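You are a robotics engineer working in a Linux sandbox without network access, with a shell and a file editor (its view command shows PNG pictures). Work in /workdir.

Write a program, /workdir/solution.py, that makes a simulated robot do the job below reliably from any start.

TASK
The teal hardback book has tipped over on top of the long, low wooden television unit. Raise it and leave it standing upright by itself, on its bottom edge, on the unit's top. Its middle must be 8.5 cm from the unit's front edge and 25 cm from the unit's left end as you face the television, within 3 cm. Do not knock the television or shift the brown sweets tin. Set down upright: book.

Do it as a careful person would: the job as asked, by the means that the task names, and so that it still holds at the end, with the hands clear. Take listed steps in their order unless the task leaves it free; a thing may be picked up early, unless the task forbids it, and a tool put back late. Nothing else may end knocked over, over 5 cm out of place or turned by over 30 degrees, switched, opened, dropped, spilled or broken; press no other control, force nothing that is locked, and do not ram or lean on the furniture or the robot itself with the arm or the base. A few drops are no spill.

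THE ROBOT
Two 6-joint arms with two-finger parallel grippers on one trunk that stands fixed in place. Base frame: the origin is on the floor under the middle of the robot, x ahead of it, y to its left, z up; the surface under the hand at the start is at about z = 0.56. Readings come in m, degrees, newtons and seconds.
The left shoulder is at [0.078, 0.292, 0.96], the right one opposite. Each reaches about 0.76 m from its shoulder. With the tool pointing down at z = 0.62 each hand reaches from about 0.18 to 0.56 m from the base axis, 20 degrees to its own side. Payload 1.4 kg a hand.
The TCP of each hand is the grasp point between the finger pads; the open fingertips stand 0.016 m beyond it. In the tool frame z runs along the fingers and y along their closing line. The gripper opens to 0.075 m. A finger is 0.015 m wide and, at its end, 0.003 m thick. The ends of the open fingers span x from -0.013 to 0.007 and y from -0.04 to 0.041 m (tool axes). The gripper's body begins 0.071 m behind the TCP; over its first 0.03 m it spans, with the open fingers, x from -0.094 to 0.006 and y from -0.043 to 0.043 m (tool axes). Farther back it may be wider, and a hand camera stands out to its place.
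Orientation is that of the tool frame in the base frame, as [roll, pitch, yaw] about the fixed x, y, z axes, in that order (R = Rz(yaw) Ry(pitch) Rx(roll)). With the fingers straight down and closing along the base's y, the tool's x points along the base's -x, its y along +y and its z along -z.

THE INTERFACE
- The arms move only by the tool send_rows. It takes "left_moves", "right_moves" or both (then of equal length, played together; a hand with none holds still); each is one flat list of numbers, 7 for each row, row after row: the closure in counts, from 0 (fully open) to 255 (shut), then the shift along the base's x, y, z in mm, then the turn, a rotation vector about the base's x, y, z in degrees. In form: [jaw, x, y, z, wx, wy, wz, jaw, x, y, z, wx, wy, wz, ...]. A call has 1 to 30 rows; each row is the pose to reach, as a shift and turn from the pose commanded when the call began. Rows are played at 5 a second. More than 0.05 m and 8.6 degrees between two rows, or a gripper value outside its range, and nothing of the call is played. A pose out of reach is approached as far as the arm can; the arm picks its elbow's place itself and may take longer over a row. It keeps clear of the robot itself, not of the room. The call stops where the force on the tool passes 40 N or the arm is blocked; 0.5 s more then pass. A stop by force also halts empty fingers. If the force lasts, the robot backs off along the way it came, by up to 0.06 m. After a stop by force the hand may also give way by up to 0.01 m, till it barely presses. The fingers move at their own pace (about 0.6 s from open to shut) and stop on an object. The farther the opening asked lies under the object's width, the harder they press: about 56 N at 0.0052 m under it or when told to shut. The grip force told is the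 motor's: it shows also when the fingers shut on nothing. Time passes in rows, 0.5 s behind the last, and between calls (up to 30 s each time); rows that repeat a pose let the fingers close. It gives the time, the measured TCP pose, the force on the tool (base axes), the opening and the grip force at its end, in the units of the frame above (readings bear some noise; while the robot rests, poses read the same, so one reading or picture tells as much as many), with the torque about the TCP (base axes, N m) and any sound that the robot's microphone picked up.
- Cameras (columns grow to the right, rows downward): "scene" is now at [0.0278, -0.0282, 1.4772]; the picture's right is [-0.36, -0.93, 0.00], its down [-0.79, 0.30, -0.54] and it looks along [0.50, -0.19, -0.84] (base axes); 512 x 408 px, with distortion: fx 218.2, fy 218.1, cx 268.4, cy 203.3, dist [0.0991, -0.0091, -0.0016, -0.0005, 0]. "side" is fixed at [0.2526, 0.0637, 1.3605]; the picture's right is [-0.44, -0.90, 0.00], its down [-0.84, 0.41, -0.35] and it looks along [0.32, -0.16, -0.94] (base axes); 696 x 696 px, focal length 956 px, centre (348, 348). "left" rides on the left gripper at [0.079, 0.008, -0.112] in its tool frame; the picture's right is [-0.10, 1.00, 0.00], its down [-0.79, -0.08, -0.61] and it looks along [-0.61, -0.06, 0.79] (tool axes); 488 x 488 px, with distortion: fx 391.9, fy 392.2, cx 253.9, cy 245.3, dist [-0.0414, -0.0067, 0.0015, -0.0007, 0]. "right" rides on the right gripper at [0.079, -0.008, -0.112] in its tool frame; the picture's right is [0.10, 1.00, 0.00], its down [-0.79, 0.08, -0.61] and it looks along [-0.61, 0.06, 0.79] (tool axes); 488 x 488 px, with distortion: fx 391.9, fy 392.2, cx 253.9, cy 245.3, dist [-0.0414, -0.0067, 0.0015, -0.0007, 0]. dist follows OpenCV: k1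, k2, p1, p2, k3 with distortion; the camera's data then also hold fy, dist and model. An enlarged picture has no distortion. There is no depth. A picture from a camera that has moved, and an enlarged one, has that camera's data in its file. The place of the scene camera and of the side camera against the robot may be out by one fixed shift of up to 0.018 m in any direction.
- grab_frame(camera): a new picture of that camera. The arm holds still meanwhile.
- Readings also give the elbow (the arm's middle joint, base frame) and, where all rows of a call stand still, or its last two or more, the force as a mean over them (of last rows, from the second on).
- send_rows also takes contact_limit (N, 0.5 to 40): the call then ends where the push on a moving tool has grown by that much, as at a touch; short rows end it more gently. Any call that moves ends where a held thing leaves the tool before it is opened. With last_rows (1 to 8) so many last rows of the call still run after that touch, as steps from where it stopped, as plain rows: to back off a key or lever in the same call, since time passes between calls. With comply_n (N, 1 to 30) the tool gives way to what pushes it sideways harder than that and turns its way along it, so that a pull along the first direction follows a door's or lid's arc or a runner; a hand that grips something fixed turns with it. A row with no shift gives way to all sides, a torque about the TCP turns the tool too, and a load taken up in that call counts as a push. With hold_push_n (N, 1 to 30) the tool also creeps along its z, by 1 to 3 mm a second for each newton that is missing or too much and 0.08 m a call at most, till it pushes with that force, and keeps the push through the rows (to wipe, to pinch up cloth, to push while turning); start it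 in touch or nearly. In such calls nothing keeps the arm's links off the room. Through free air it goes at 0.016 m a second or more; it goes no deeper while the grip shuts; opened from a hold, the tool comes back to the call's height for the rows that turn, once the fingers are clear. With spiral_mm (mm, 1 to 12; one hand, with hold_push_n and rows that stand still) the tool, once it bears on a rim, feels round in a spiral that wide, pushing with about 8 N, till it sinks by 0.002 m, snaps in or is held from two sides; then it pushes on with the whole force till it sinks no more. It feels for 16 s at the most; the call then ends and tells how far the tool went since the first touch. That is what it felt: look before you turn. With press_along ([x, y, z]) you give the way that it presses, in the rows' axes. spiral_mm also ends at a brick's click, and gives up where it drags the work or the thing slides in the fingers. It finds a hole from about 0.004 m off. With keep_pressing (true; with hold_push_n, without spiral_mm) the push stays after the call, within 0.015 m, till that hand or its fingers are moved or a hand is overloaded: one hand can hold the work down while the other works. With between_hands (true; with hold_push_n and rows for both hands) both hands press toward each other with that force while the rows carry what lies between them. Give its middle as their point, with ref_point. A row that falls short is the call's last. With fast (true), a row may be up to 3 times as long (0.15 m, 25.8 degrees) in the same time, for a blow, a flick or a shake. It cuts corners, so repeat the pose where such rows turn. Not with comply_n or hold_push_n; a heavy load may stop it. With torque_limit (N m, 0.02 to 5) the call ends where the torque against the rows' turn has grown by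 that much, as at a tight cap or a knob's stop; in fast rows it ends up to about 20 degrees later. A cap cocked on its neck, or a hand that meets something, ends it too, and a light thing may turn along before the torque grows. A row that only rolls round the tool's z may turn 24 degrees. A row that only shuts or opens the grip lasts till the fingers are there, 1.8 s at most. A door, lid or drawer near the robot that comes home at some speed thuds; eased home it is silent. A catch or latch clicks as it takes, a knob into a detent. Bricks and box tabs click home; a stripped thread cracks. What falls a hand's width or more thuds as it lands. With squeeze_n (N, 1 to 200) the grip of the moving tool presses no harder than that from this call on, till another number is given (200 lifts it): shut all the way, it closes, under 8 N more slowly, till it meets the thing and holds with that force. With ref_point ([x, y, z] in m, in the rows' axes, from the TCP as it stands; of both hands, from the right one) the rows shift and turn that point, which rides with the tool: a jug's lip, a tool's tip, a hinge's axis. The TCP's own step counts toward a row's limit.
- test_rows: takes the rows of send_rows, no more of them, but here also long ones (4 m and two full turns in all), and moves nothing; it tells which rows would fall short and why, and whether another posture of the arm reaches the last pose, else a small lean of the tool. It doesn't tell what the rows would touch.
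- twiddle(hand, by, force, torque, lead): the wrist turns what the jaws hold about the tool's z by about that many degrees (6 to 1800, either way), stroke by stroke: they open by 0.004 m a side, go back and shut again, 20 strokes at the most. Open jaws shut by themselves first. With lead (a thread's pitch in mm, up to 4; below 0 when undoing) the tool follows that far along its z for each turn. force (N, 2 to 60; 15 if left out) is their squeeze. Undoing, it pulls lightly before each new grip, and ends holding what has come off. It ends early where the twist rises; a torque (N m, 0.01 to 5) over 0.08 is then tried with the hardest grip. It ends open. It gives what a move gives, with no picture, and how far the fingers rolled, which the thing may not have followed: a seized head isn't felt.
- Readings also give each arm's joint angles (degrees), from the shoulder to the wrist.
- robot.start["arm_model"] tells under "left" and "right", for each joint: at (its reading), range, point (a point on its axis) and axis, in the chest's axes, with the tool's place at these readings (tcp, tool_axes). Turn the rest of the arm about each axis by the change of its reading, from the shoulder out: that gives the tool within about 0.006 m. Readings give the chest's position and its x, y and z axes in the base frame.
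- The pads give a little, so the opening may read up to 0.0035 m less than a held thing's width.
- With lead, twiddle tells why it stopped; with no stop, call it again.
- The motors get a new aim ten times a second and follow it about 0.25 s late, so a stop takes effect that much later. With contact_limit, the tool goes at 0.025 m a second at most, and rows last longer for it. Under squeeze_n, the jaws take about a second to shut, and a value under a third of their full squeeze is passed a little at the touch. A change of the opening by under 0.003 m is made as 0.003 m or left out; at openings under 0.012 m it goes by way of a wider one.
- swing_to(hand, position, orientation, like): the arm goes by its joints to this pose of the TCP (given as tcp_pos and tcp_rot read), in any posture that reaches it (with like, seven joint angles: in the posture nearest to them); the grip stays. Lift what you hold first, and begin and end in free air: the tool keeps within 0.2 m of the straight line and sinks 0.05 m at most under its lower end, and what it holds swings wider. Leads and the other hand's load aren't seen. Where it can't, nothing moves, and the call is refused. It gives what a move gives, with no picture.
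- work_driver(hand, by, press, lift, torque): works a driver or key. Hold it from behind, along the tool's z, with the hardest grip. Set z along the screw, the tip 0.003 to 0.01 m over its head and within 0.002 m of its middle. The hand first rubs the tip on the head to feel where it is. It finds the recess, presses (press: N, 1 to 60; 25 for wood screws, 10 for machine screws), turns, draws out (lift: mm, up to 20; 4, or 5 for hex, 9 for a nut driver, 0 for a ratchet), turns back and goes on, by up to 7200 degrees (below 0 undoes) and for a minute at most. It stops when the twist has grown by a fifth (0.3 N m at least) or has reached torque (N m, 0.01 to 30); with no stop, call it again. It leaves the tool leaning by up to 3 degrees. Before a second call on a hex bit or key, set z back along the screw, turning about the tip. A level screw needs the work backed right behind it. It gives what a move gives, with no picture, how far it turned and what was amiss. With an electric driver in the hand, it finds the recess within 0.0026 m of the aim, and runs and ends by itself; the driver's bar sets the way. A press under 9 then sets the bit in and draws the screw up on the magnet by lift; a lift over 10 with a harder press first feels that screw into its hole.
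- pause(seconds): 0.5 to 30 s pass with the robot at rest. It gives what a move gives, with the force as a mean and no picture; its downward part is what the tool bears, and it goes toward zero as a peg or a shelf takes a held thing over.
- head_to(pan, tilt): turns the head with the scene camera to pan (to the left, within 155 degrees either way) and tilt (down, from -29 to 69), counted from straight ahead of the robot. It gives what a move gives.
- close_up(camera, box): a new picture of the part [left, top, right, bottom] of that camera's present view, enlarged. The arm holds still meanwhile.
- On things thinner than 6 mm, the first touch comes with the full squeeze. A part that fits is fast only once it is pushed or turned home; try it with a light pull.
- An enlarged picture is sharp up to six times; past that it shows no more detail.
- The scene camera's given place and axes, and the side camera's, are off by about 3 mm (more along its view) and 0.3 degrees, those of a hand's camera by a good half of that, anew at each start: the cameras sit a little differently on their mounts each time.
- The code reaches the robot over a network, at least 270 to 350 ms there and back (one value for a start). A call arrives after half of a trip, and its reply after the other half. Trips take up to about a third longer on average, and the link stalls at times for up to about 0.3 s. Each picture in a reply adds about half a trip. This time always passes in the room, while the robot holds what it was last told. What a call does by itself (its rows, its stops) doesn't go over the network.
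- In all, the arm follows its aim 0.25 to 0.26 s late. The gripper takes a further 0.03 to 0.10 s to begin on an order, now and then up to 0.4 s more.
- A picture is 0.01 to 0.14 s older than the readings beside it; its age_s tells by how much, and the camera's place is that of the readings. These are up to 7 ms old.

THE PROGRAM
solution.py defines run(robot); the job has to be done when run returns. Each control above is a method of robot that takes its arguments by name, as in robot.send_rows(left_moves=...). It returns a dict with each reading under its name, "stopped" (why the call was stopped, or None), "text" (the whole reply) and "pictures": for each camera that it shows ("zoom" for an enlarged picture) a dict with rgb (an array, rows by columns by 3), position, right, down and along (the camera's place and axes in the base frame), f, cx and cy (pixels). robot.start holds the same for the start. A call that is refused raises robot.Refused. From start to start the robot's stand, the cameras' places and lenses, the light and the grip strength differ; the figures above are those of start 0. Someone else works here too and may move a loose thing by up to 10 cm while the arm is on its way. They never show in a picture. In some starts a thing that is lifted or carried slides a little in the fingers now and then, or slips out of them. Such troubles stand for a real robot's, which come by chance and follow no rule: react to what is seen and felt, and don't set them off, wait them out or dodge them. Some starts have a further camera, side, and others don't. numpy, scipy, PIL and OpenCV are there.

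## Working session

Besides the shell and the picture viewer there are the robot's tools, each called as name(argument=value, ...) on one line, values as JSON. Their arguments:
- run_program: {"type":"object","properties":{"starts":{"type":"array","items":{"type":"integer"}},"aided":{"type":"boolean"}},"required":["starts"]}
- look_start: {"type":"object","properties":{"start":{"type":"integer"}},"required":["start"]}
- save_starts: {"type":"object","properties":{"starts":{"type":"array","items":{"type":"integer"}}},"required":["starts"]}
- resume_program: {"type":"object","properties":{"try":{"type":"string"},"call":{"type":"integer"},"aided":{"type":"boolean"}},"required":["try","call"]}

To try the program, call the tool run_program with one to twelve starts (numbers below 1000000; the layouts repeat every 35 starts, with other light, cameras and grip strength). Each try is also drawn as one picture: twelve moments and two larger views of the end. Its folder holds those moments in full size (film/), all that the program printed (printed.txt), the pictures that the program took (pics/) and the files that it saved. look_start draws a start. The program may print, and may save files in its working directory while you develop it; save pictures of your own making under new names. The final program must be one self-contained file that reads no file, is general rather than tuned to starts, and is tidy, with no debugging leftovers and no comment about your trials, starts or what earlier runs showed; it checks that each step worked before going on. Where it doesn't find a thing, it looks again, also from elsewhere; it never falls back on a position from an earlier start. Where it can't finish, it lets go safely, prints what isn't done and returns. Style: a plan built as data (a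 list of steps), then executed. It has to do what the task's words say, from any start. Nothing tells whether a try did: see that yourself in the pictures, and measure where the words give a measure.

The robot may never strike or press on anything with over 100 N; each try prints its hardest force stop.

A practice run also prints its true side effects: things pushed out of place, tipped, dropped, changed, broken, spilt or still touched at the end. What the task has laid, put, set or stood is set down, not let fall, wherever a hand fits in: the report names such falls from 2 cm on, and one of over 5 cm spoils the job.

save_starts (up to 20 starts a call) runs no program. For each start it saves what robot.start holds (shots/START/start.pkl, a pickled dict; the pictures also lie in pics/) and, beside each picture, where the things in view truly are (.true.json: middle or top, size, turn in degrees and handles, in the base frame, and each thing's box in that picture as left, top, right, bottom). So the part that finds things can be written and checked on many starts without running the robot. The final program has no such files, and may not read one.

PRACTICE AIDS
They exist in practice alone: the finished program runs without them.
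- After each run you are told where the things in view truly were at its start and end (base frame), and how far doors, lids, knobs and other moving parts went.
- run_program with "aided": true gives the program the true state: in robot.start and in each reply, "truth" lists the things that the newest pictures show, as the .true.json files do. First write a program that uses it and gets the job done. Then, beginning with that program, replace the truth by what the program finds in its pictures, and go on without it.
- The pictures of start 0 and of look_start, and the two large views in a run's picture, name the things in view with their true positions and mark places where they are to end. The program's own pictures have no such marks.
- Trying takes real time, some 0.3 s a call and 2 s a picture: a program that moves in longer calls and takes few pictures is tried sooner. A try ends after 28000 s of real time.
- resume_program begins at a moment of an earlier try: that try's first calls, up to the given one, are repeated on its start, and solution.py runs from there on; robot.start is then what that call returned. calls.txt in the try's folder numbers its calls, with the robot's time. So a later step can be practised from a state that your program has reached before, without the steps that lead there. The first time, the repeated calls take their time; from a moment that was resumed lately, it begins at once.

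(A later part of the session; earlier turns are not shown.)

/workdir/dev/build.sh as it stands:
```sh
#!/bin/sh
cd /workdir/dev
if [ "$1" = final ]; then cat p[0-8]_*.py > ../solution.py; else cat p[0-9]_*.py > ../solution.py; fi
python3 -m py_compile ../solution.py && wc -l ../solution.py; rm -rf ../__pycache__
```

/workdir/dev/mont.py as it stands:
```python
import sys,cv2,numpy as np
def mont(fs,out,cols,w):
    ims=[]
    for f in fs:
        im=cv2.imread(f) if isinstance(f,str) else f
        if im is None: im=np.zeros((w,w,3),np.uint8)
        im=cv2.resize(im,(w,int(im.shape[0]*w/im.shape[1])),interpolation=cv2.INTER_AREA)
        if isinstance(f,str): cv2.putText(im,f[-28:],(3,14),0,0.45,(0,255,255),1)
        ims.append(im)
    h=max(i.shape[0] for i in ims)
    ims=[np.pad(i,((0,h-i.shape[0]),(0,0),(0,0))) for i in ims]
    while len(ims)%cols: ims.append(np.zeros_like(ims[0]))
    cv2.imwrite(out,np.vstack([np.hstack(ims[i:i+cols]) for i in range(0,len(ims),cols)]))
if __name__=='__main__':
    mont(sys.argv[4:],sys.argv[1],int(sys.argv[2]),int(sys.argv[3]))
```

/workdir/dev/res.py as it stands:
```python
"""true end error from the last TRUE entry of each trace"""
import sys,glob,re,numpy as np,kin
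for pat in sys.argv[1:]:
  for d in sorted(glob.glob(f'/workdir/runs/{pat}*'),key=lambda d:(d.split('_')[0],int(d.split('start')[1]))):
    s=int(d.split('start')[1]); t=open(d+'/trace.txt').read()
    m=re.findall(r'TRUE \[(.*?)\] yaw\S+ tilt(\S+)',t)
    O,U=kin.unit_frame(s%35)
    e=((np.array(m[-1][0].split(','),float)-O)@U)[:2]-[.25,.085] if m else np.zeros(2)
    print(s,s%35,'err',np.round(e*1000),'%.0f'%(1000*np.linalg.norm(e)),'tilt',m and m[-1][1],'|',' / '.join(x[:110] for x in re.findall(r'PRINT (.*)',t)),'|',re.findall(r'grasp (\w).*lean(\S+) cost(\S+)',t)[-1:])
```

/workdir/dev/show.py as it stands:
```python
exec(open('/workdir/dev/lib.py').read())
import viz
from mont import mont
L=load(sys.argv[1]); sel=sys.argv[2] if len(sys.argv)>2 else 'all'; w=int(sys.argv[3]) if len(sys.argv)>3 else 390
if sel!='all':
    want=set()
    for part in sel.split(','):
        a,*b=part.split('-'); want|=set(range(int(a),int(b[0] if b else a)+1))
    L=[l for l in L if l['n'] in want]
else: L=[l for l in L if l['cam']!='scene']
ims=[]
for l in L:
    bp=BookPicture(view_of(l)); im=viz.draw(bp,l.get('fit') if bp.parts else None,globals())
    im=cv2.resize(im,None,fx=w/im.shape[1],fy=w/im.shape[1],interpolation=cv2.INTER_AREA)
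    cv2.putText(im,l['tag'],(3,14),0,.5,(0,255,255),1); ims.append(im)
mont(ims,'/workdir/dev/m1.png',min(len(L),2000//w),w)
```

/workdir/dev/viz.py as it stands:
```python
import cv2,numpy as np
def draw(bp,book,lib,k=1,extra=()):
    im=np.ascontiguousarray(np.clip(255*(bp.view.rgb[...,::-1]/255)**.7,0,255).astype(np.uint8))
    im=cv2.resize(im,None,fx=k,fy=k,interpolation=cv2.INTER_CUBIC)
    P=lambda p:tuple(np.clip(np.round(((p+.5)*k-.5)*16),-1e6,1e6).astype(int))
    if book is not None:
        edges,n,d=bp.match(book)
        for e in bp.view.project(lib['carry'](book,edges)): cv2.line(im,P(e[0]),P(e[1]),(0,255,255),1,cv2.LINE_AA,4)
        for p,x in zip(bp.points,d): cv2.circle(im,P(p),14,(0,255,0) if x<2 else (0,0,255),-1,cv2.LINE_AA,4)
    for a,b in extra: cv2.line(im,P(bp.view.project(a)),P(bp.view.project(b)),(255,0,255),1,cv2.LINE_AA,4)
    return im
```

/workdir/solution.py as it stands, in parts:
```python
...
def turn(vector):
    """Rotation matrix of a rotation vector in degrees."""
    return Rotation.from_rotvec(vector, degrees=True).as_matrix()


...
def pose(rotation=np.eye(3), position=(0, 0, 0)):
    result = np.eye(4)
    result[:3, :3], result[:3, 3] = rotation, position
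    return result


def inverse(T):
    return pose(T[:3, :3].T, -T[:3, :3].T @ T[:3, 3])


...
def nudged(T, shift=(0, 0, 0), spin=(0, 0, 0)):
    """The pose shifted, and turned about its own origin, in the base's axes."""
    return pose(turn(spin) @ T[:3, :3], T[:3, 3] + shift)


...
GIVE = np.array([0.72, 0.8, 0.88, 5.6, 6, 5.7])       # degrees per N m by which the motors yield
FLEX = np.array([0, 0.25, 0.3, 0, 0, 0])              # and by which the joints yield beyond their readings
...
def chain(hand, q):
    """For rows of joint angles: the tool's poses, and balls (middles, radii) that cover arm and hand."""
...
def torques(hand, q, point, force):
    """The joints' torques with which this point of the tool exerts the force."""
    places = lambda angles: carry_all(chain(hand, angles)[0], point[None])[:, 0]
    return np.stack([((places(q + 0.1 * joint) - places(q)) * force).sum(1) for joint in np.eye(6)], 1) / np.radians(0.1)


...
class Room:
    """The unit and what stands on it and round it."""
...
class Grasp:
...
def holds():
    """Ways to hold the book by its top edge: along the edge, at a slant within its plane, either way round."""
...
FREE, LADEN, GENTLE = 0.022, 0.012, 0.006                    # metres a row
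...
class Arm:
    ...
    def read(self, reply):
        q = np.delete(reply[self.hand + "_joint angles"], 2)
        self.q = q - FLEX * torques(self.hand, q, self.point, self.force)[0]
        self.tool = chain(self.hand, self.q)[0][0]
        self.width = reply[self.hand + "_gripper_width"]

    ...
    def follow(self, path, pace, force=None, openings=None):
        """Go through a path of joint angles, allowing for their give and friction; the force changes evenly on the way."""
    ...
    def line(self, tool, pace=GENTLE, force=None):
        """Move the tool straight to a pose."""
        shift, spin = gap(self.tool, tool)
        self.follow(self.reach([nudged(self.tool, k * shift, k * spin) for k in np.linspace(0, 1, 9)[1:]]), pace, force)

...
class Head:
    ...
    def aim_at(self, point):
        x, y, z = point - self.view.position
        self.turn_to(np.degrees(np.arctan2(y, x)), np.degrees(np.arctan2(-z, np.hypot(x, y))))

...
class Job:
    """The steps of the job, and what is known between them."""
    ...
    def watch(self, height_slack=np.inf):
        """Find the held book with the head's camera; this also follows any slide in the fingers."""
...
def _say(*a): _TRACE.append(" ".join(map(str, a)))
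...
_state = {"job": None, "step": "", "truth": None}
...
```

```bash
cd /workdir/dev && python3 res.py 020; cat ../runs/020_start8/trace.txt | cut -c1-240 | sed -n 4,100p
```

```text
7 7 err [ 0. -7.] 7 tilt 0 | The book stands upright, 0.4 cm from its place. | [('l', '4', '24.3')]
8 8 err [  7. -76.] 76 tilt 90 | Could not carry the book over its place: the left arm was stopped in row 22 (left hand): the held thing left t / Could not lift the book: the left arm was stopped in row 19 (left hand): the held thing left the tool; the com / Could not bring the hand to the book: there is no free way to the book. / Could not bring the hand to the book: there is no free way to the book. / Could not bring the hand to the book: there is no free way to the book. / Could not bring the hand to the book: there is no free way to the book. / Could not bring the hand to the book: there is no free way to the book. / Could not bring the hand to the book: there is no free way to the book. / Could not bring the hand to the book: there is no free way to the book. / Could not bring the hand to the book: there is no free way to the book. / Not done: the book is not known to stand upright at its place. | [('l', '0', '54.3')]
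9 9 err [ 2. -2.] 3 tilt 0 | The book stands upright, 0.0 cm from its place. | [('l', '0', '18.9')]
10 10 err [  2. -10.] 11 tilt 0 | The book stands upright, 0.6 cm from its place. | [('l', '12', '37.4')]
11 11 err [-2. -5.] 5 tilt 0 | The book stands upright, 0.5 cm from its place. | [('l', '0', '20.8')]
13 13 err [-3. -1.] 3 tilt 0 | The book stands upright, 0.1 cm from its place. | [('l', '0', '25.8')]
14 14 err [  4. -15.] 16 tilt 0 | The book stands upright, 1.4 cm from its place. | [('l', '20', '53.8')]
15 15 err [  7. -15.] 16 tilt 0 | The book stands upright, 1.2 cm from its place. | [('l', '12', '33.4')]
16 16 err [  1. -18.] 18 tilt 0 | Could not bring the hand to the book: the book is no longer where it was. / Could not put the fingers round the book: the left arm was stopped in row 7 (left hand): the force on the tool / The book stands upright, 1.4 cm from its place. | [('l', '16', '45.9')]
17 17 err [ 4. -1.] 4 tilt 0 | The book stands upright, 0.2 cm from its place. | [('r', '0', '33.1')]
18 18 err [-2. -2.] 3 tilt 0 | Could not bring the hand to the book: the book is no longer where it was. / The book stands upright, 0.3 cm from its place. | [('l', '-0', '57.4')]
19 19 err [ -3. -10.] 11 tilt 0 | Could not bring the hand to the book: the book is no longer where it was. / The book stands upright, 0.7 cm from its place. | [('l', '8', '49.8')]
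* find the book and the furniture (call 4)
   #10 measure c[165.2 110.7  41.5] up[-18.7   0.3 -71.3] yaw0 low0.0 sup[0.98, 1.0] TRUE [0.643, 0.011, 0.6] yaw42.0 tilt90 z[0.56, 0.641]
   room [672.7 191.2 559.2] depth 0.422 tv [392.3 196.5] tin [ 34.  106.5 142.  189.5]
* bring the hand to the book (call 10)
     #12 l q[  4.1  70.  105.2 -45.3  42.1  33.6] e[ 0.  -0.3  0.6 -0.   0.1 -0.1] mm[-2.  -0.   0.5] deg0.2 w75.0 F[0. 0. 0.] R[ 0 -1  4]
   #13 check_unmoved c[165.2 110.7  41.5] up[-18.7   0.3 -71.3] yaw0 low0.0 sup[0.99, 1.0] TRUE [0.643, 0.011, 0.6] yaw42.0 tilt90 z[0.56, 0.641] tin [0.735, 0.035, 0.577]
   #14 sight shift[11.4 16.2  5.7] twist[ 3.9 -2.5  0.5] sup[0.82, 0.97]
     #15 l q[ -1.9  87.6  74.9 -28.7  34.8  30.9] e[ 0.2 -0.2 -0.  -0.1  0.3 -0.3] mm[ 1.4 -0.9  0.6] deg0.6 w75.0 F[0. 0. 0.] R[-4 -1  5]
   #16 sight shift[11.8 18.2  5.7] twist[ 3.7 -2.3  1. ] sup[0.68, 0.55]
     #17 l q[ -1.3  88.5  72.  -27.3  34.9  31.5] e[-0.1 -0.5  0.6 -0.6 -0.  -0. ] mm[0.6 0.9 2.4] deg0.4 w75.0 F[0. 0. 0.] R[-8 -1  6]
     #18 l q[ -1.3  89.   71.4 -27.2  34.9  31.4] e[-0.1  0.  -0.  -0.5 -0.  -0.1] mm[1.  0.9 0.3] deg0.5 w75.0 F[0. 0. 0.] R[-4  1  4]
   grasp left at[-50.   97.5   0. ] slant20 way1 skew[-20.   0.   5.] shift0 yaw40 lean8 cost36.3
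* put the fingers round the book (call 18)
   #19 check_unmoved c[165.2 110.7  41.5] up[-18.7   0.3 -71.3] yaw0 low0.0 sup[0.96, 1.0] TRUE [0.643, 0.011, 0.6] yaw42.0 tilt90 z[0.56, 0.641] tin [0.735, 0.035, 0.577]
     #20 l q[  3.3  96.2  53.9 -21.   38.1  36.6] e[-0.1  0.1  0.  -0.5 -0.3 -0.1] mm[0.2 0.8 0.2] deg0.5 w75.0 F[0. 0. 0.] R[-7  2  5]
* take hold of the book (call 20)
     #21 l q[  3.3  96.6  52.7 -19.2  37.9  37.6] e[-0.1  0.5 -1.2  1.3 -0.5  0.9] mm[-0.2  0.2  0.1] deg1.6 w47.6 F[0. 0. 0.] R[-4  1  3]
     #22 l q[  7.9  78.2  76.  -28.5  41.9  42.1] e[-0.3  0.9 -0.8  0.6 -0.9 -0.1] mm[-1.7  1.8 -4.2] deg0.9 w32.1 F[0.  0.  3.5] R[ 6  2 -8]
     #23 l q[  7.9  78.2  76.  -28.4  41.9  42.3] e[-0.3  0.9 -0.8  0.7 -0.9  0.1] mm[-2.   1.8 -4.3] deg1.1 w32.0 F[0.  0.  3.5] R[ 2  0 -7]
* lift the book (call 23)
   #24 watch c[186.9 130.1  76.7] up[-28.9  13.8 -57.3] yaw-1 low-3.6 sup[0.96, 1.0] TRUE [0.635, -0.019, 0.642] yaw72.0 tilt76 z[0.56, 0.723] tin [0.735, 0.035, 0.577] held [-50.8 107.4  -6.8] [ 0.6  1.7 -3.7]
     #25 l q[  7.9  74.3  78.7 -24.9  42.2  41.7] e[ 0.   1.3 -0.7  1.7  0.3 -0.6] mm[ -4.4   1.3 -12.6] deg1.9 w32.0 F[0. 0. 7.] R[-1  1 -9]
     #26 l q[  7.9  73.2  79.4 -26.1  42.2  42.2] e[ 0.   0.2 -0.   0.5  0.3 -0.1] mm[-1.2  0.7 -3.3] deg0.7 w32.0 F[0. 0. 7.] R[  6   0 -13]
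   #27 watch c[184.1 130.5 101.1] up[-29.4  14.6 -56.5] yaw-1 low18.9 sup[0.96, 1.0] TRUE [0.636, -0.017, 0.669] yaw74.0 tilt75 z[0.585, 0.753] tin [0.735, 0.035, 0.577] held [-48.3 109.6  -6. ] [ 1.   2.  -4.2]
* carry the book over its place (call 27)
   !! call 28 send_rows stopped in row 22 (left hand): the held thing left the tool; the commanded pose is now the measured one | time: 88.4 left_tcp_pos: [0.5861, -0.0054, 0.8441] left_tcp_rot: [-124.2, -17.7, -146.4] left_contact_force: [
     #28 l q[16.6 61.9 68.3  5.3 48.7 77.2] e[0. 0. 0. 0. 0. 0.] mm[0. 0. 0.] deg0.0 w0.0 F[0. 0. 0.] R[-2  1  0]
   grasp left at[-50.   97.5   0. ] slant20 way1 skew[-20.   0.   5.] shift0 yaw40 lean8 cost36.3
PRINT Could not carry the book over its place: the left arm was stopped in row 22 (left hand): the held thing left the tool; the commanded pose is now the measured one.
     #29 l q[16.6 61.9 68.   5.3 48.6 77.2] e[ 0.   0.  -0.3  0.  -0.1  0. ] mm[ 1.  -0.5  2. ] deg0.3 w75.0 F[0. 0. 0.] R[ 3 -1  0]
     #30 l q[16.7 61.9 68.   5.3 48.6 77.2] e[ 0.1  0.  -0.   0.  -0.  -0. ] mm[-0.5 -0.9 -0. ] deg0.1 w75.0 F[0. 0. 0.] R[-3  1  1]
     #31 l q[12.9 53.  78.3  6.1 45.9 73.6] e[ 0.3  0.4 -0.  -0.9  0.1  0.5] mm[ 0.6 -3.3 -1.6] deg0.3 w75.0 F[0. 0. 0.] R[ 6 -2 -3]
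     #33 l q[ 23.9 -14.5  63.4  -9.1  89.7  23.9] e[-0.1  0.5 -1.6  0.9 -0.3 -0.1] mm[-2.2  0.6  4. ] deg0.4 w75.0 F[0. 0. 0.] R[ 0  2 -2]
     #34 l q[ 23.9 -14.5  63.4  -9.1  89.7  23.9] e[-0.1  0.5 -1.6  0.9 -0.3 -0.1] mm[-2.2  0.6  4. ] deg0.4 w75.0 F[0. 0. 0.] R[ 0  1 -2]
* find the book and the furniture (call 34)
   #39 measure c[247.7  40.5  21.5] up[ -1.9   1.3 -87.7] yaw21 low0.3 sup[0.9, 1.0] TRUE [0.534, 0.008, 0.576] yaw-32.0 tilt90 z[0.56, 0.592]
   room [684.5 209.4 564.9] depth 0.422 tv [392.3 196.5] tin [ 50.  104.5 160.  187.5]
* bring the hand to the book (call 39)
     #41 l q[  12.7   73.   135.8  -71.7   31.4 -111.7] e[ 0.6 -0.6  0.4  0.4  0.7  0.1] mm[-1.2 -1.9  0.5] deg0.6 w75.0 F[0. 0. 0.] R[0 0 1]
   #42 check_unmoved c[247.7  40.5  21.5] up[ -1.9   1.3 -87.7] yaw21 low0.3 sup[0.87, 1.0] TRUE [0.534, 0.008, 0.576] yaw-32.0 tilt90 z[0.56, 0.592] tin [0.735, 0.035, 0.577]
   #43 sight shift[ 6.5 22.  -1.9] twist[ 2.5 -0.4 -1.3] sup[0.91, 1.0]
     #44 l q[  15.9   94.   119.2  -84.5   33.2 -102.7] e[ 0.3 -1.1  0.8  0.6  0.7 -0.6] mm[ 1.4 -0.6  3.1] deg0.7 w75.0 F[0. 0. 0.] R[1 2 3]
   #45 sight shift[ 5.6 24.3 -5.6] twist[ 3.8 -1.  -3.3] sup[0.7, 1.0]
     #46 l q[ 16.2  95.8 116.2 -87.1  33.9 -98.1] e[ 0.1 -1.2  0.8  0.7  0.3 -0.8] mm[ 2.  -0.5  4.2] deg0.7 w75.0 F[0. 0. 0.] R[0 1 2]
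     #47 l q[ 16.2  97.  115.3 -87.5  33.8 -96.8] e[ 0.1  0.  -0.1  0.3  0.2  0.5] mm[-0.3 -0.  -1.4] deg0.6 w75.0 F[0. 0. 0.] R[1 1 4]
   grasp left at[ 0.  97.5  0. ] slant50 way-1 skew[ 20.  -0. -20.] shift0 yaw60 lean0 cost34.2
* put the fingers round the book (call 47)
   #48 check_unmoved c[247.7  40.5  21.5] up[ -1.9   1.3 -87.7] yaw21 low0.3 sup[0.92, 1.0] TRUE [0.534, 0.008, 0.576] yaw-32.0 tilt90 z[0.56, 0.592] tin [0.735, 0.035, 0.577]
     #49 l q[ 18.2  95.  105.2 -77.1  35.5 -94.9] e[ 0.3 -0.   0.1 -0.1  0.4  0.6] mm[-0.6 -1.2 -0.5] deg0.5 w75.0 F[0. 0. 0.] R[-1  1 -1]
* take hold of the book (call 49)
     #50 l q[ 18.2  94.9 104.8 -77.7  35.4 -95.3] e[ 0.3 -0.1 -0.3 -0.7  0.3  0.2] mm[ 3.3 -2.8  3.5] deg1.0 w47.1 F[0. 0. 0.] R[-1  0 -1]
     #51 l q[ 20.5  72.4 118.1 -68.   40.6 -94.3] e[-0.2  0.4 -0.2  0.3  0.9  0.2] mm[ 1.8  3.1 -4.1] deg1.3 w32.6 F[0.  0.  3.5] R[ 2  1 -9]
     #52 l q[ 20.5  72.4 118.1 -68.1  40.6 -94.3] e[-0.2  0.4 -0.2  0.2  0.9  0.2] mm[ 2.   3.  -3.8] deg1.2 w32.3 F[0.  0.  3.5] R[ 0  0 -8]
* lift the book (call 52)
   #53 watch c[235.3  72.8  61.2] up[ -0.   25.9 -64.1] yaw20 low-4.6 sup[0.94, 1.0] TRUE [0.559, -0.009, 0.626] yaw152.0 tilt64 z[0.56, 0.693] tin [0.738, 0.037, 0.577] held [  5.6 112.3 -12.9] [ 1.6  7.3 -3.1]
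   !! call 54 send_rows stopped in row 19 (left hand): the held thing left the tool; the commanded pose is now the measured one | time: 166.1 left_tcp_pos: [0.5006, 0.027, 0.8071] left_tcp_rot: [101.3, 6.5, 18.7] left_contact_force: [0.4, 0
     #54 l q[ 20.5  55.2 123.2 -70.4  39.3 -97.5] e[0. 0. 0. 0. 0. 0.] mm[0. 0. 0.] deg0.0 w0.0 F[0. 0. 0.] R[0 0 0]
PRINT Could not lift the book: the left arm was stopped in row 19 (left hand): the held thing left the tool; the commanded pose is now the measured one.
     #55 l q[ 20.6  55.2 123.2 -70.4  39.3 -97.6] e[ 0.1  0.   0.   0.   0.  -0.1] mm[-0.5 -0.8  0.1] deg0.2 w74.5 F[0. 0. 0.] R[ 1  0 -1]
     #56 l q[ 20.6  55.2 123.2 -70.4  39.3 -97.6] e[-0.  0.  0. -0.  0.  0.] mm[0. 0. 0.] deg0.0 w74.5 F[0. 0. 0.] R[ 1  0 -1]
     #57 l q[  13.7   50.4  131.8  -70.3   32.5 -101.9] e[ 0.2  0.2  0.1  0.3 -0.1 -0.2] mm[-2.3 -1.5 -2.8] deg0.5 w74.5 F[0. 0. 0.] R[ 2 -1 -2]
     #59 l q[ 24.5 -14.8  63.5  -8.9  90.5  23.2] e[ 0.5  0.2 -1.5  1.1  0.5 -0.8] mm[-4.   1.3  4.2] deg0.5 w74.5 F[0. 0. 0.] R[2 1 4]
     #60 l q[ 24.5 -14.8  63.5  -8.9  90.5  23.1] e[ 0.5  0.2 -1.5  1.1  0.5 -0.9] mm[-4.   1.3  4.1] deg0.6 w74.5 F[0. 0. 0.] R[2 1 1]
* find the book and the furniture (call 60)
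   #65 measure c[253.3  22.8  12.2] up[  0.   -0.3 -89.7] yaw18 low-4.6 sup[0.95, 1.0] TRUE [0.512, 0.016, 0.576] yaw-38.0 tilt90 z[0.56, 0.592]
   room [678.2 215.5 553.7] depth 0.422 tv [392.3 196.5] tin [ 92.   48.5 202.  133.5]
* bring the hand to the book (call 65)
   grasp left at[-30.   97.5   0. ] slant40 way-1 skew[ 25.   0. -20.] shift-2 yaw90 lean0 cost53.9
PRINT Could not bring the hand to the book: there is no free way to the book.
     #66 l q[ 25.3 -14.6  62.9  -8.5  91.2  22.2] e[ 0.8  0.2 -0.6  0.4  0.7 -0.9] mm[-0.9 -1.   1.2] deg0.3 w74.5 F[0. 0. 0.] R[ 0  3 -7]
     #67 l q[ 26.8 -28.6  83.2 -15.   92.   20.7] e[ 1.  -0.1 -0.5  0.5  0.5 -1.1] mm[-3.7 -0.5  2.1] deg0.4 w74.5 F[0. 0. 0.] R[2 2 4]
     #68 l q[ 25.5 -14.5  64.7 -10.   91.7  22.4] e[ 1.5  0.5 -0.3  0.   1.7 -1.6] mm[ 2.8 -2.9 -0.6] deg0.9 w74.5 F[0. 0. 0.] R[-2 -2 -4]
     #69 l q[ 25.5 -14.5  64.7 -10.   91.7  22.4] e[ 1.5  0.5 -0.3  0.   1.7 -1.6] mm[ 2.8 -2.9 -0.6] deg0.9 w74.5 F[0. 0. 0.] R[-2 -1 -4]
* find the book and the furniture (call 69)
   #74 measure c[253.   23.   11.5] up[ -0.1  -0.4 -89.6] yaw18 low-5.5 sup[0.95, 1.0] TRUE [0.512, 0.016, 0.576] yaw-38.0 tilt90 z[0.56, 0.592]
   room [678.2 215.5 553.7] depth 0.422 tv [392.3 196.5] tin [ 88.   50.5 202.  135.5]
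* bring the hand to the book (call 74)
   grasp left at[-30.   97.5   0. ] slant40 way-1 skew[ 25.   0. -20.] shift-2 yaw90 lean0 cost54.6
PRINT Could not bring the hand to the book: there is no free way to the book.
     #75 l q[ 26.2 -14.1  64.   -9.5  92.3  21.6] e[ 0.7  0.4 -0.7  0.5  0.6 -0.8] mm[ 0.7 -1.7  0.5] deg0.4 w74.5 F[0. 0. 0.] R[ 0  2 -5]
     #76 l q[ 28.2 -27.6  83.7 -15.9  94.   19.8] e[ 1.   0.2 -1.   0.6  1.  -1. ] mm[-1.8  0.3  3.1] deg0.5 w74.5 F[0. 0. 0.] R[1 1 3]
     #77 l q[ 25.2 -14.1  63.9  -9.5  91.3  22.4] e[ 1.2  0.9 -1.1  0.5  1.3 -1.6] mm[ 3.5 -2.9  0.5] deg0.9 w74.5 F[0. 0. 0.] R[-2  0 -8]
     #78 l q[ 25.2 -14.1  63.9  -9.5  91.3  22.4] e[ 1.2  0.9 -1.1  0.5  1.3 -1.6] mm[ 3.5 -2.9  0.5] deg0.9 w74.5 F[0. 0. 0.] R[-1 -1 -4]
* find the book and the furniture (call 78)
   #83 measure c[253.3  22.7  12.3] up[  0.1  -0.3 -89.7] yaw18 low-4.5 sup[0.96, 1.0] TRUE [0.512, 0.016, 0.576] yaw-38.0 tilt90 z[0.56, 0.592]
   room [678.2 215.5 553.7] depth 0.422 tv [392.3 196.5] tin [ 94.   50.5 202.  135.5]
* bring the hand to the book (call 83)
   grasp left at[-50.   97.5   0. ] slant35 way-1 skew[ 25.  -0. -20.] shift-2 yaw90 lean0 cost52.0
PRINT Could not bring the hand to the book: there is no free way to the book.
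     #84 l q[ 25.9 -13.9  63.5  -9.4  92.   21.6] e[ 0.7  0.2 -0.4  0.1  0.7 -0.8] mm[-0.4 -0.9  1. ] deg0.4 w74.5 F[0. 0. 0.] R[-1  4 -5]
     #85 l q[ 27.3 -27.6  83.3 -15.8  92.9  20.1] e[ 0.6  0.1 -1.   0.6  0.4 -0.9] mm[-3.2  0.7  3.6] deg0.5 w74.5 F[0. 0. 0.] R[0 2 2]
     #86 l q[ 25.3 -14.4  64.3  -9.9  91.4  22.3] e[ 1.3  0.6 -0.7  0.1  1.4 -1.7] mm[ 1.8 -2.2  0.9] deg0.9 w74.5 F[0. 0. 0.] R[-1 -1 -6]
     #87 l q[ 25.3 -14.3  64.3  -9.9  91.4  22.3] e[ 1.3  0.7 -0.7  0.1  1.4 -1.7] mm[ 2.8 -2.7  0.4] deg0.9 w74.5 F[0. 0. 0.] R[-2 -1 -5]
* find the book and the furniture (call 87)
   #92 measure c[253.4  22.7  12.3] up[  0.1  -0.3 -89.7] yaw18 low-4.5 sup[0.96, 1.0] TRUE [0.512, 0.016, 0.576] yaw-38.0 tilt90 z[0.56, 0.592]
   room [678.2 215.5 553.7] depth 0.422 tv [392.3 196.5] tin [ 94.   46.5 202.  131.5]
* bring the hand to the book (call 92)
```

View /workdir/runs/020_start8/film.png

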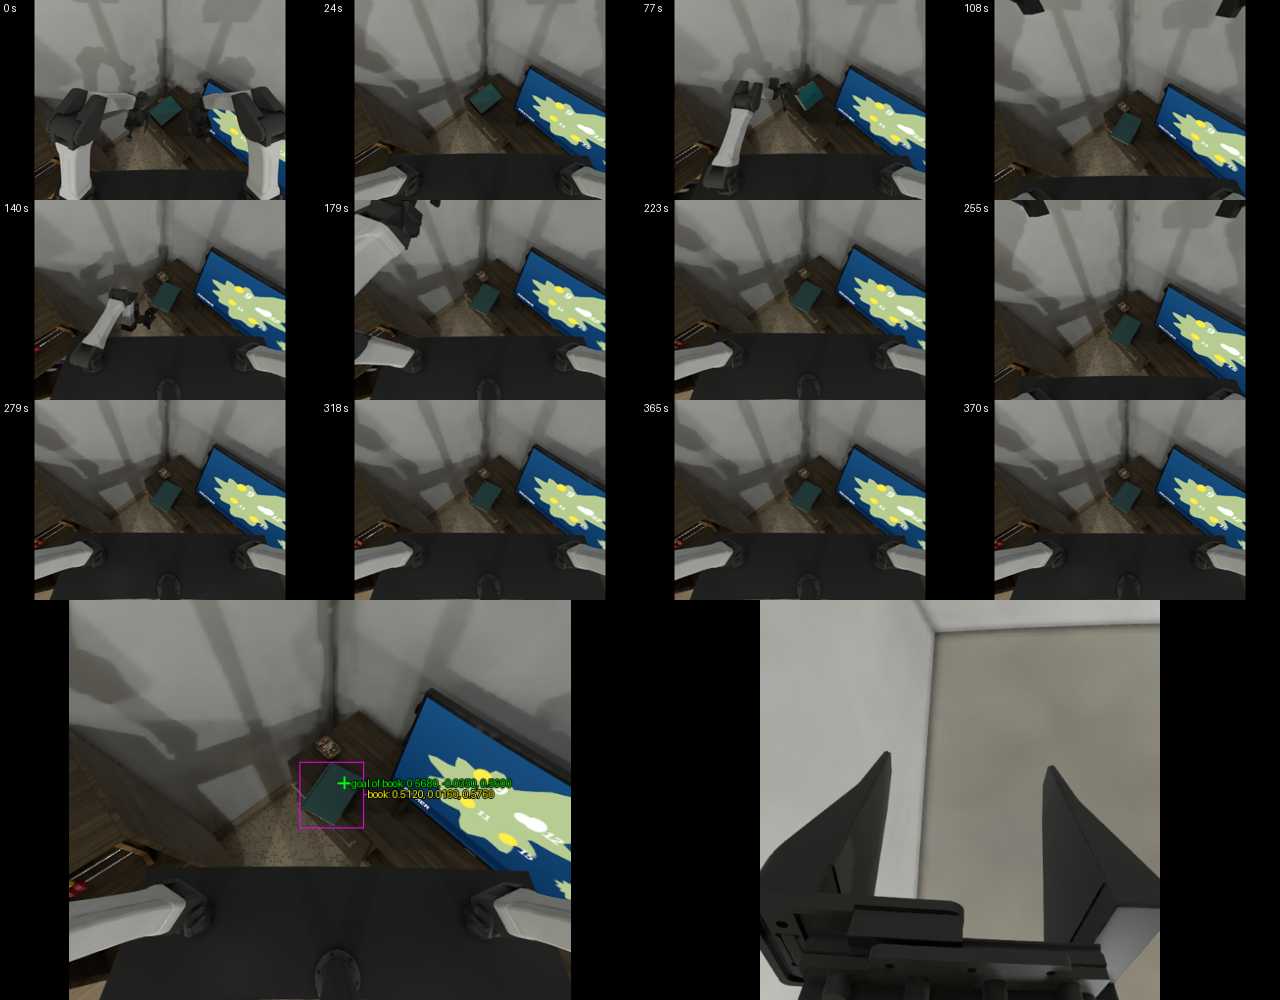

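```bash
cd /workdir/dev && python3 show.py 020_start8 16,19,24,27,39,45,48,53,65 660; grep -h "held \[" ../runs/020*/trace.txt | grep watch | awk '{print $1,$2}' | head -0; for d in ../runs/020*; do echo $d $(grep -h "grasp " $d/trace.txt | tail -1 | cut -c1-80) $(grep -h watch $d/trace.txt | sed 's/.*held \(\[[^]]*\]\).*/\1/' | head -3 | tr '\n' ' '); done; grep "!!" ../runs/020_start8/trace.txt | cut -c1-600
```

```text
../runs/020_start10 grasp left at[-50. 97.5 0. ] slant20 way1 skew[-20. 0. 5.] shift0 yaw [-47. 112.9 -16. ] [-42.6 115.9 -13.4] [-44.6 112.4 4.2]
../runs/020_start11 grasp left at[-40. 97.5 0. ] slant25 way1 skew[-15. -0. 5.] shift0 yaw [-39.5 105.2 -10.7] [-36.7 109. -15.2] [-42.4 100.2 14.1]
../runs/020_start13 grasp left at[-50. 97.5 0. ] slant20 way1 skew[-20. 0. 5.] shift0 yaw [-48.1 108.6 -1.5] [-46.3 112.5 -2.3] [-52. 101.1 0.1]
../runs/020_start14 grasp left at[-30. 97.5 0. ] slant5 way1 skew[-30. 0. -0.] shift-2 yaw [-27.8 107. 2.5] [-26. 108.4 9.2] [-35. 105.4 5.5]
../runs/020_start15 grasp left at[-40. 97.5 0. ] slant15 way1 skew[-20. 0. -0.] shift0 yaw [-35.7 108.5 -5.7] [-30.7 113.5 -6.4] [-37.5 108.2 11.4]
../runs/020_start16 grasp left at[-40. 97.5 0. ] slant0 way1 skew[-25. 0. 0.] shift-4 yaw [-30.8 112.4 -9.6] [-29.1 117.4 -5.1] [-29.7 110.5 -1.8]
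../runs/020_start17 grasp right at[-30. 97.5 0. ] slant-20 way1 skew[-25. -0. 10.] shift-2 [-27.4 116.6 12.2] [-18.6 114.9 -5.2] [-35.4 116.6 17.4]
../runs/020_start18 grasp left at[50. 97.5 0. ] slant-60 way1 skew[-30. -0. 10.] shift0 yaw23 [ 48.8 108.1 7.7] [ 48.9 110.2 12.4] [56.2 94.3 4.4]
../runs/020_start19 grasp left at[-50. 97.5 0. ] slant5 way1 skew[-30. 0. -0.] shift-6 yaw [-49.2 108.8 -1. ] [-46.2 110.8 3. ] [-49. 103.4 1. ]
../runs/020_start7 grasp left at[-30. 97.5 0. ] slant15 way1 skew[-20. 0. -0.] shift0 yaw [-25.5 108.1 -4.3] [-21.8 109. -0.5] [-29.6 100. 12. ]
../runs/020_start8 grasp left at[-30. 97.5 0. ] slant40 way-1 skew[ 25. 0. -20.] shift-2 y [-50.8 107.4 -6.8] [-48.3 109.6 -6. ] [ 5.6 112.3 -12.9]
../runs/020_start9 grasp left at[-40. 97.5 0. ] slant30 way1 skew[-15. -0. -0.] shift-2 ya [-37.7 106.9 -10.2] [-35. 110.4 -12. ] [-36.7 106. 8.3]
   !! call 28 send_rows stopped in row 22 (left hand): the held thing left the tool; the commanded pose is now the measured one | time: 88.4 left_tcp_pos: [0.5861, -0.0054, 0.8441] left_tcp_rot: [-124.2, -17.7, -146.4] left_contact_force: [-2.3, 0.7, -0.3] left_wrist_torque: [0.03, 0.01, 0.0] left_gripper_width: 0.0 left_grip_force: 42.2 left_joint angles: [16.6, 61.9, 0.0, 68.3, 5.3, 48.7, 77.2] left_elbow: [0.3019, 0.2278, 1
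   !! call 54 send_rows stopped in row 19 (left hand): the held thing left the tool; the commanded pose is now the measured one | time: 166.1 left_tcp_pos: [0.5006, 0.027, 0.8071] left_tcp_rot: [101.3, 6.5, 18.7] left_contact_force: [0.4, 0.0, 0.2] left_wrist_torque: [0.0, 0.03, -0.01] left_gripper_width: 0.0 left_grip_force: 43.5 left_joint angles: [20.5, 55.2, 0.0, 123.2, -70.4, 39.3, -97.5] left_elbow: [0.2818, 0.2169, 1.11
```

View /workdir/dev/m1.png

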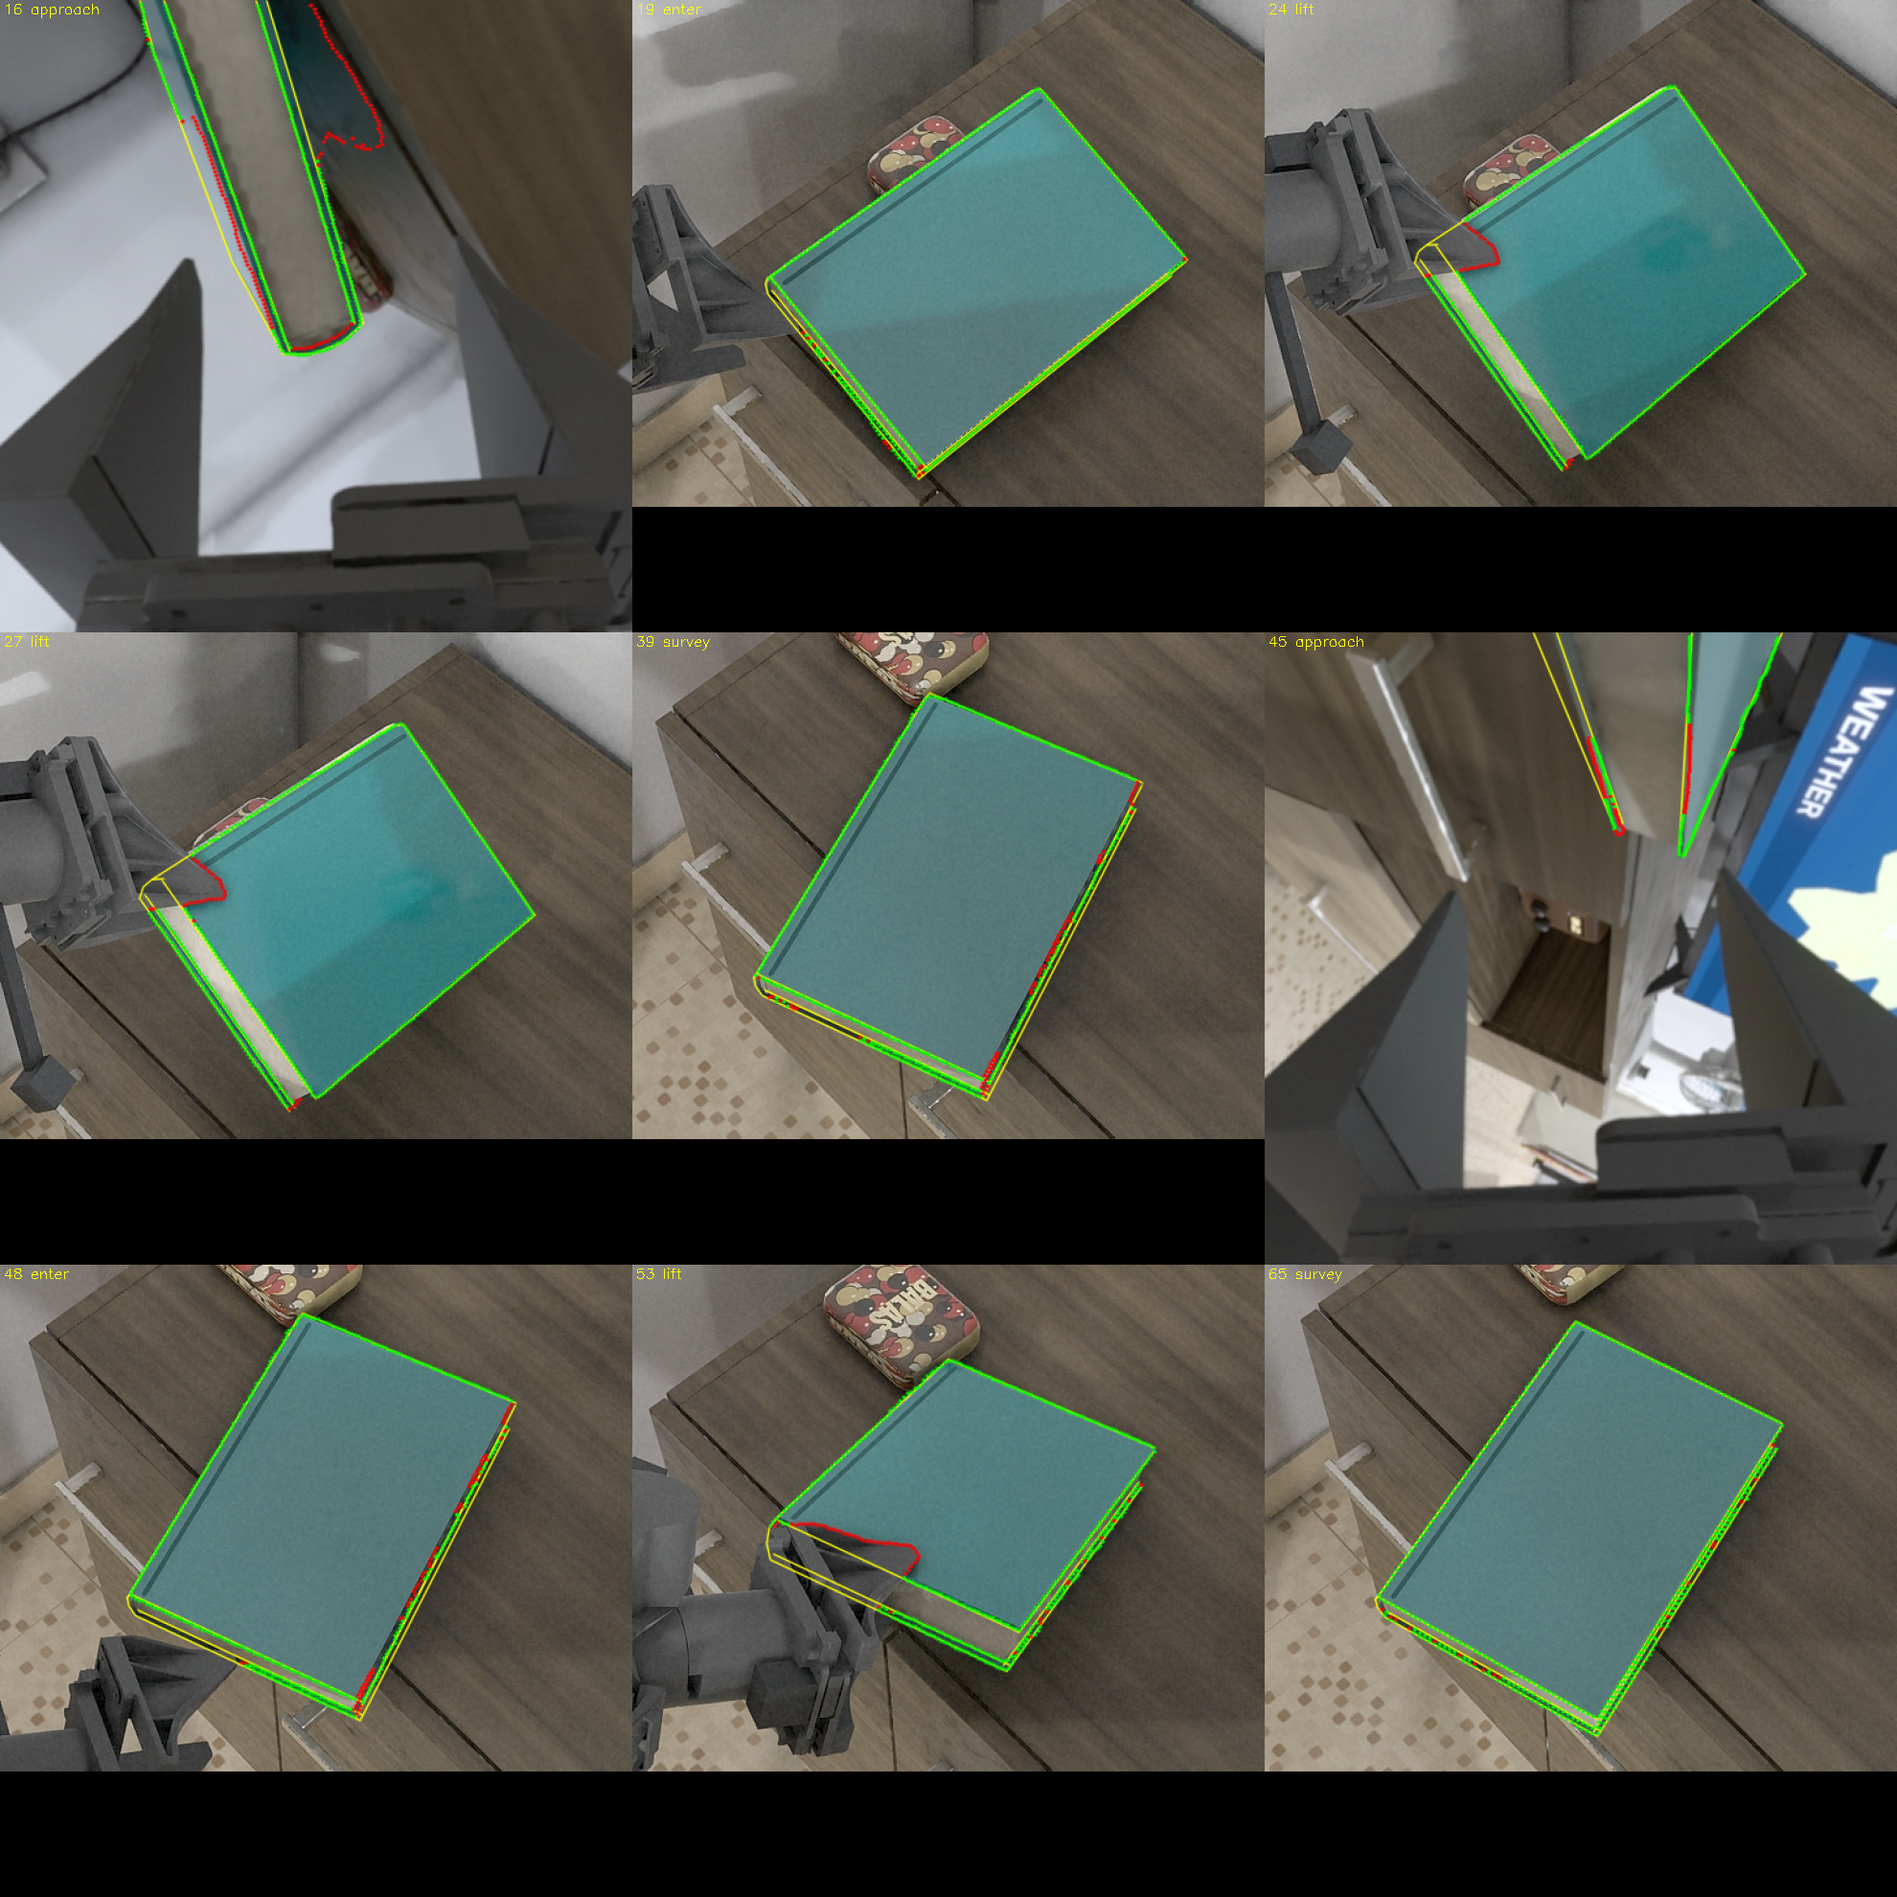

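```bash
cd /workdir/dev && ./build.sh && cat > e4.py <<'EOF'
def _exp(robot):
    job = Job(robot); _state["job"] = job
    arm = job.arm = job.arms["left"]
    job.head.shift = np.array(SHIFT) / 1000
    job.room = Room(pose(turn(-137.6 * Z), [.6845, .2094, .5649]), .42, np.array([.395, .195]), None)
    job.head.aim_at(np.array([.62, 0, .65]))
    held = pose(holds()[HOLD][:3, :3], HELD); job.in_hand = inverse(held); job.grasp = Grasp("left", held, held, 0, 0, 0)
    arm.point, arm.force, arm.opening = job.in_hand[:3, 3], FORCE * Z, 0
    arm.read(robot.start); arm.goal = arm.q
    arm.told = arm.q + (GIVE + FLEX) * torques("left", arm.q, arm.point, arm.force)[0]
    job.watch()
    try:
        robot.pause(seconds=10); job.watch()
        q0 = arm.q
        for k in np.linspace(0, 1, 9)[1:]:
            if END is not None: arm.follow(q0 + 1.2 * k * (np.array(END) - q0), GENTLE)
            else: arm.line(nudged(chain("left", q0)[0][0], 0.04 * k * Z), force=(3.5 + 3.5 * min(1, 2 * k)) * Z)
            job.watch()
    except Trouble as t: _say("trouble", t)
_run = _exp
EOF
cat e4.py >> ../solution.py; cat >> ../solution.py <<'EOF'
SHIFT=[11.8,18.2,5.7]; HOLD=2*(0*25+16); HELD=[-.0483,.1096,-.006]; FORCE=7; END=[16.6,65,70,8,48.7,77.2]
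EOF
```

```text
1409 ../solution.py
```

resume_program(try="020_start8", call=26, aided=true)

```text
start 8: the program crashed; ended at 79 s after 0 calls; force stops 0; side effects: books book5 is still touched; picture: runs/021_start8/film.png
truly, at the start (base frame, m): book middle [0.643, 0.011, 0.6], turned 42.0 degrees; television middle [0.285, -0.467, 0.8], turned -138.0 degrees; television cord middle [0.601, -0.379, 0.592]; television plug middle [0.752, -0.312, 0.78], turned -138.0 degrees
truly, at the end (base frame, m): book middle [0.637, -0.017, 0.669], turned 74.0 degrees; sweets tin middle [0.735, 0.035, 0.577], turned 132.0 degrees; toy cupboard left door middle [0.59, 0.126, 0.332], turned to 0.0 degrees (shut 0.0, open 100.0); television plug middle [0.752, -0.312, 0.78], turned -138.0 degrees
truly, parts that move: toy cupboard left door turns from 0 (shut) to 100 (open) degrees: 0 at the start, 0 to 0 on the way, 0 at the end; toy cupboard right door turns from 0 (shut) to 100 (open) degrees: 0 at the start, 0 to 0 on the way, 0 at the end
Traceback (most recent call last):
  File "solution.py", line 1405, in run
    try: _run(_Spy(robot))
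         ~~~~^^^^^^^^^^^^^
  File "solution.py", line 1415, in _exp
    job.head.aim_at(np.array([.62, 0, .65]))
    ~~~~~~~~~~~~~~~^^^^^^^^^^^^^^^^^^^^^^^^^
  File "solution.py", line 972, in aim_at
    x, y, z = point - self.view.position
                      ^^^^^^^^^^^^^^^^^^
AttributeError: 'NoneType' object has no attribute 'position'
```

```bash
cd /workdir && cat runs/021*/trace.txt | cut -c1-250; cd dev; ./build.sh; cat e4.py >> ../solution.py; cat >> ../solution.py <<'EOF'
SHIFT=[5.6,24.3,-5.6]; HOLD=2*(5*25+22)+1; HELD=[.0056,.1123,-.0129]; FORCE=3.5; END=None
EOF
```

```text
1409 ../solution.py
```

resume_program(try="020_start8", call=52, aided=true)

```text
start 8: the program crashed; ended at 163 s after 0 calls; force stops 0; side effects: none; picture: runs/022_start8/film.png
truly, at the start (base frame, m): book middle [0.643, 0.011, 0.6], turned 42.0 degrees; television middle [0.285, -0.467, 0.8], turned -138.0 degrees; television cord middle [0.601, -0.379, 0.592]; television plug middle [0.752, -0.312, 0.78], turned -138.0 degrees
truly, at the end (base frame, m): book middle [0.557, -0.015, 0.576], turned -37.0 degrees; television rack top top [0.641, 0.033, 0.56], turned -138.0 degrees; sweets tin middle [0.737, 0.036, 0.577], turned 132.0 degrees; toy cupboard right door middle [0.405, -0.042, 0.332], turned to 0.0 degrees (shut 0.0, open 100.0); toy cupboard left door middle [0.59, 0.126, 0.332], turned to 0.0 degrees (shut 0.0, open 100.0); television plug middle [0.752, -0.312, 0.78], turned -138.0 degrees; television cord middle [0.601, -0.379, 0.592]
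truly, parts that move: toy cupboard left door turns from 0 (shut) to 100 (open) degrees: 0 at the start, 0 to 0 on the way, 0 at the end; toy cupboard right door turns from 0 (shut) to 100 (open) degrees: 0 at the start, 0 to 0 on the way, 0 at the end
Traceback (most recent call last):
  File "solution.py", line 1405, in run
    try: _run(_Spy(robot))
         ~~~~^^^^^^^^^^^^^
  File "solution.py", line 1415, in _exp
    job.head.aim_at(np.array([.62, 0, .65]))
    ~~~~~~~~~~~~~~~^^^^^^^^^^^^^^^^^^^^^^^^^
  File "solution.py", line 972, in aim_at
    x, y, z = point - self.view.position
                      ^^^^^^^^^^^^^^^^^^
AttributeError: 'NoneType' object has no attribute 'position'
```

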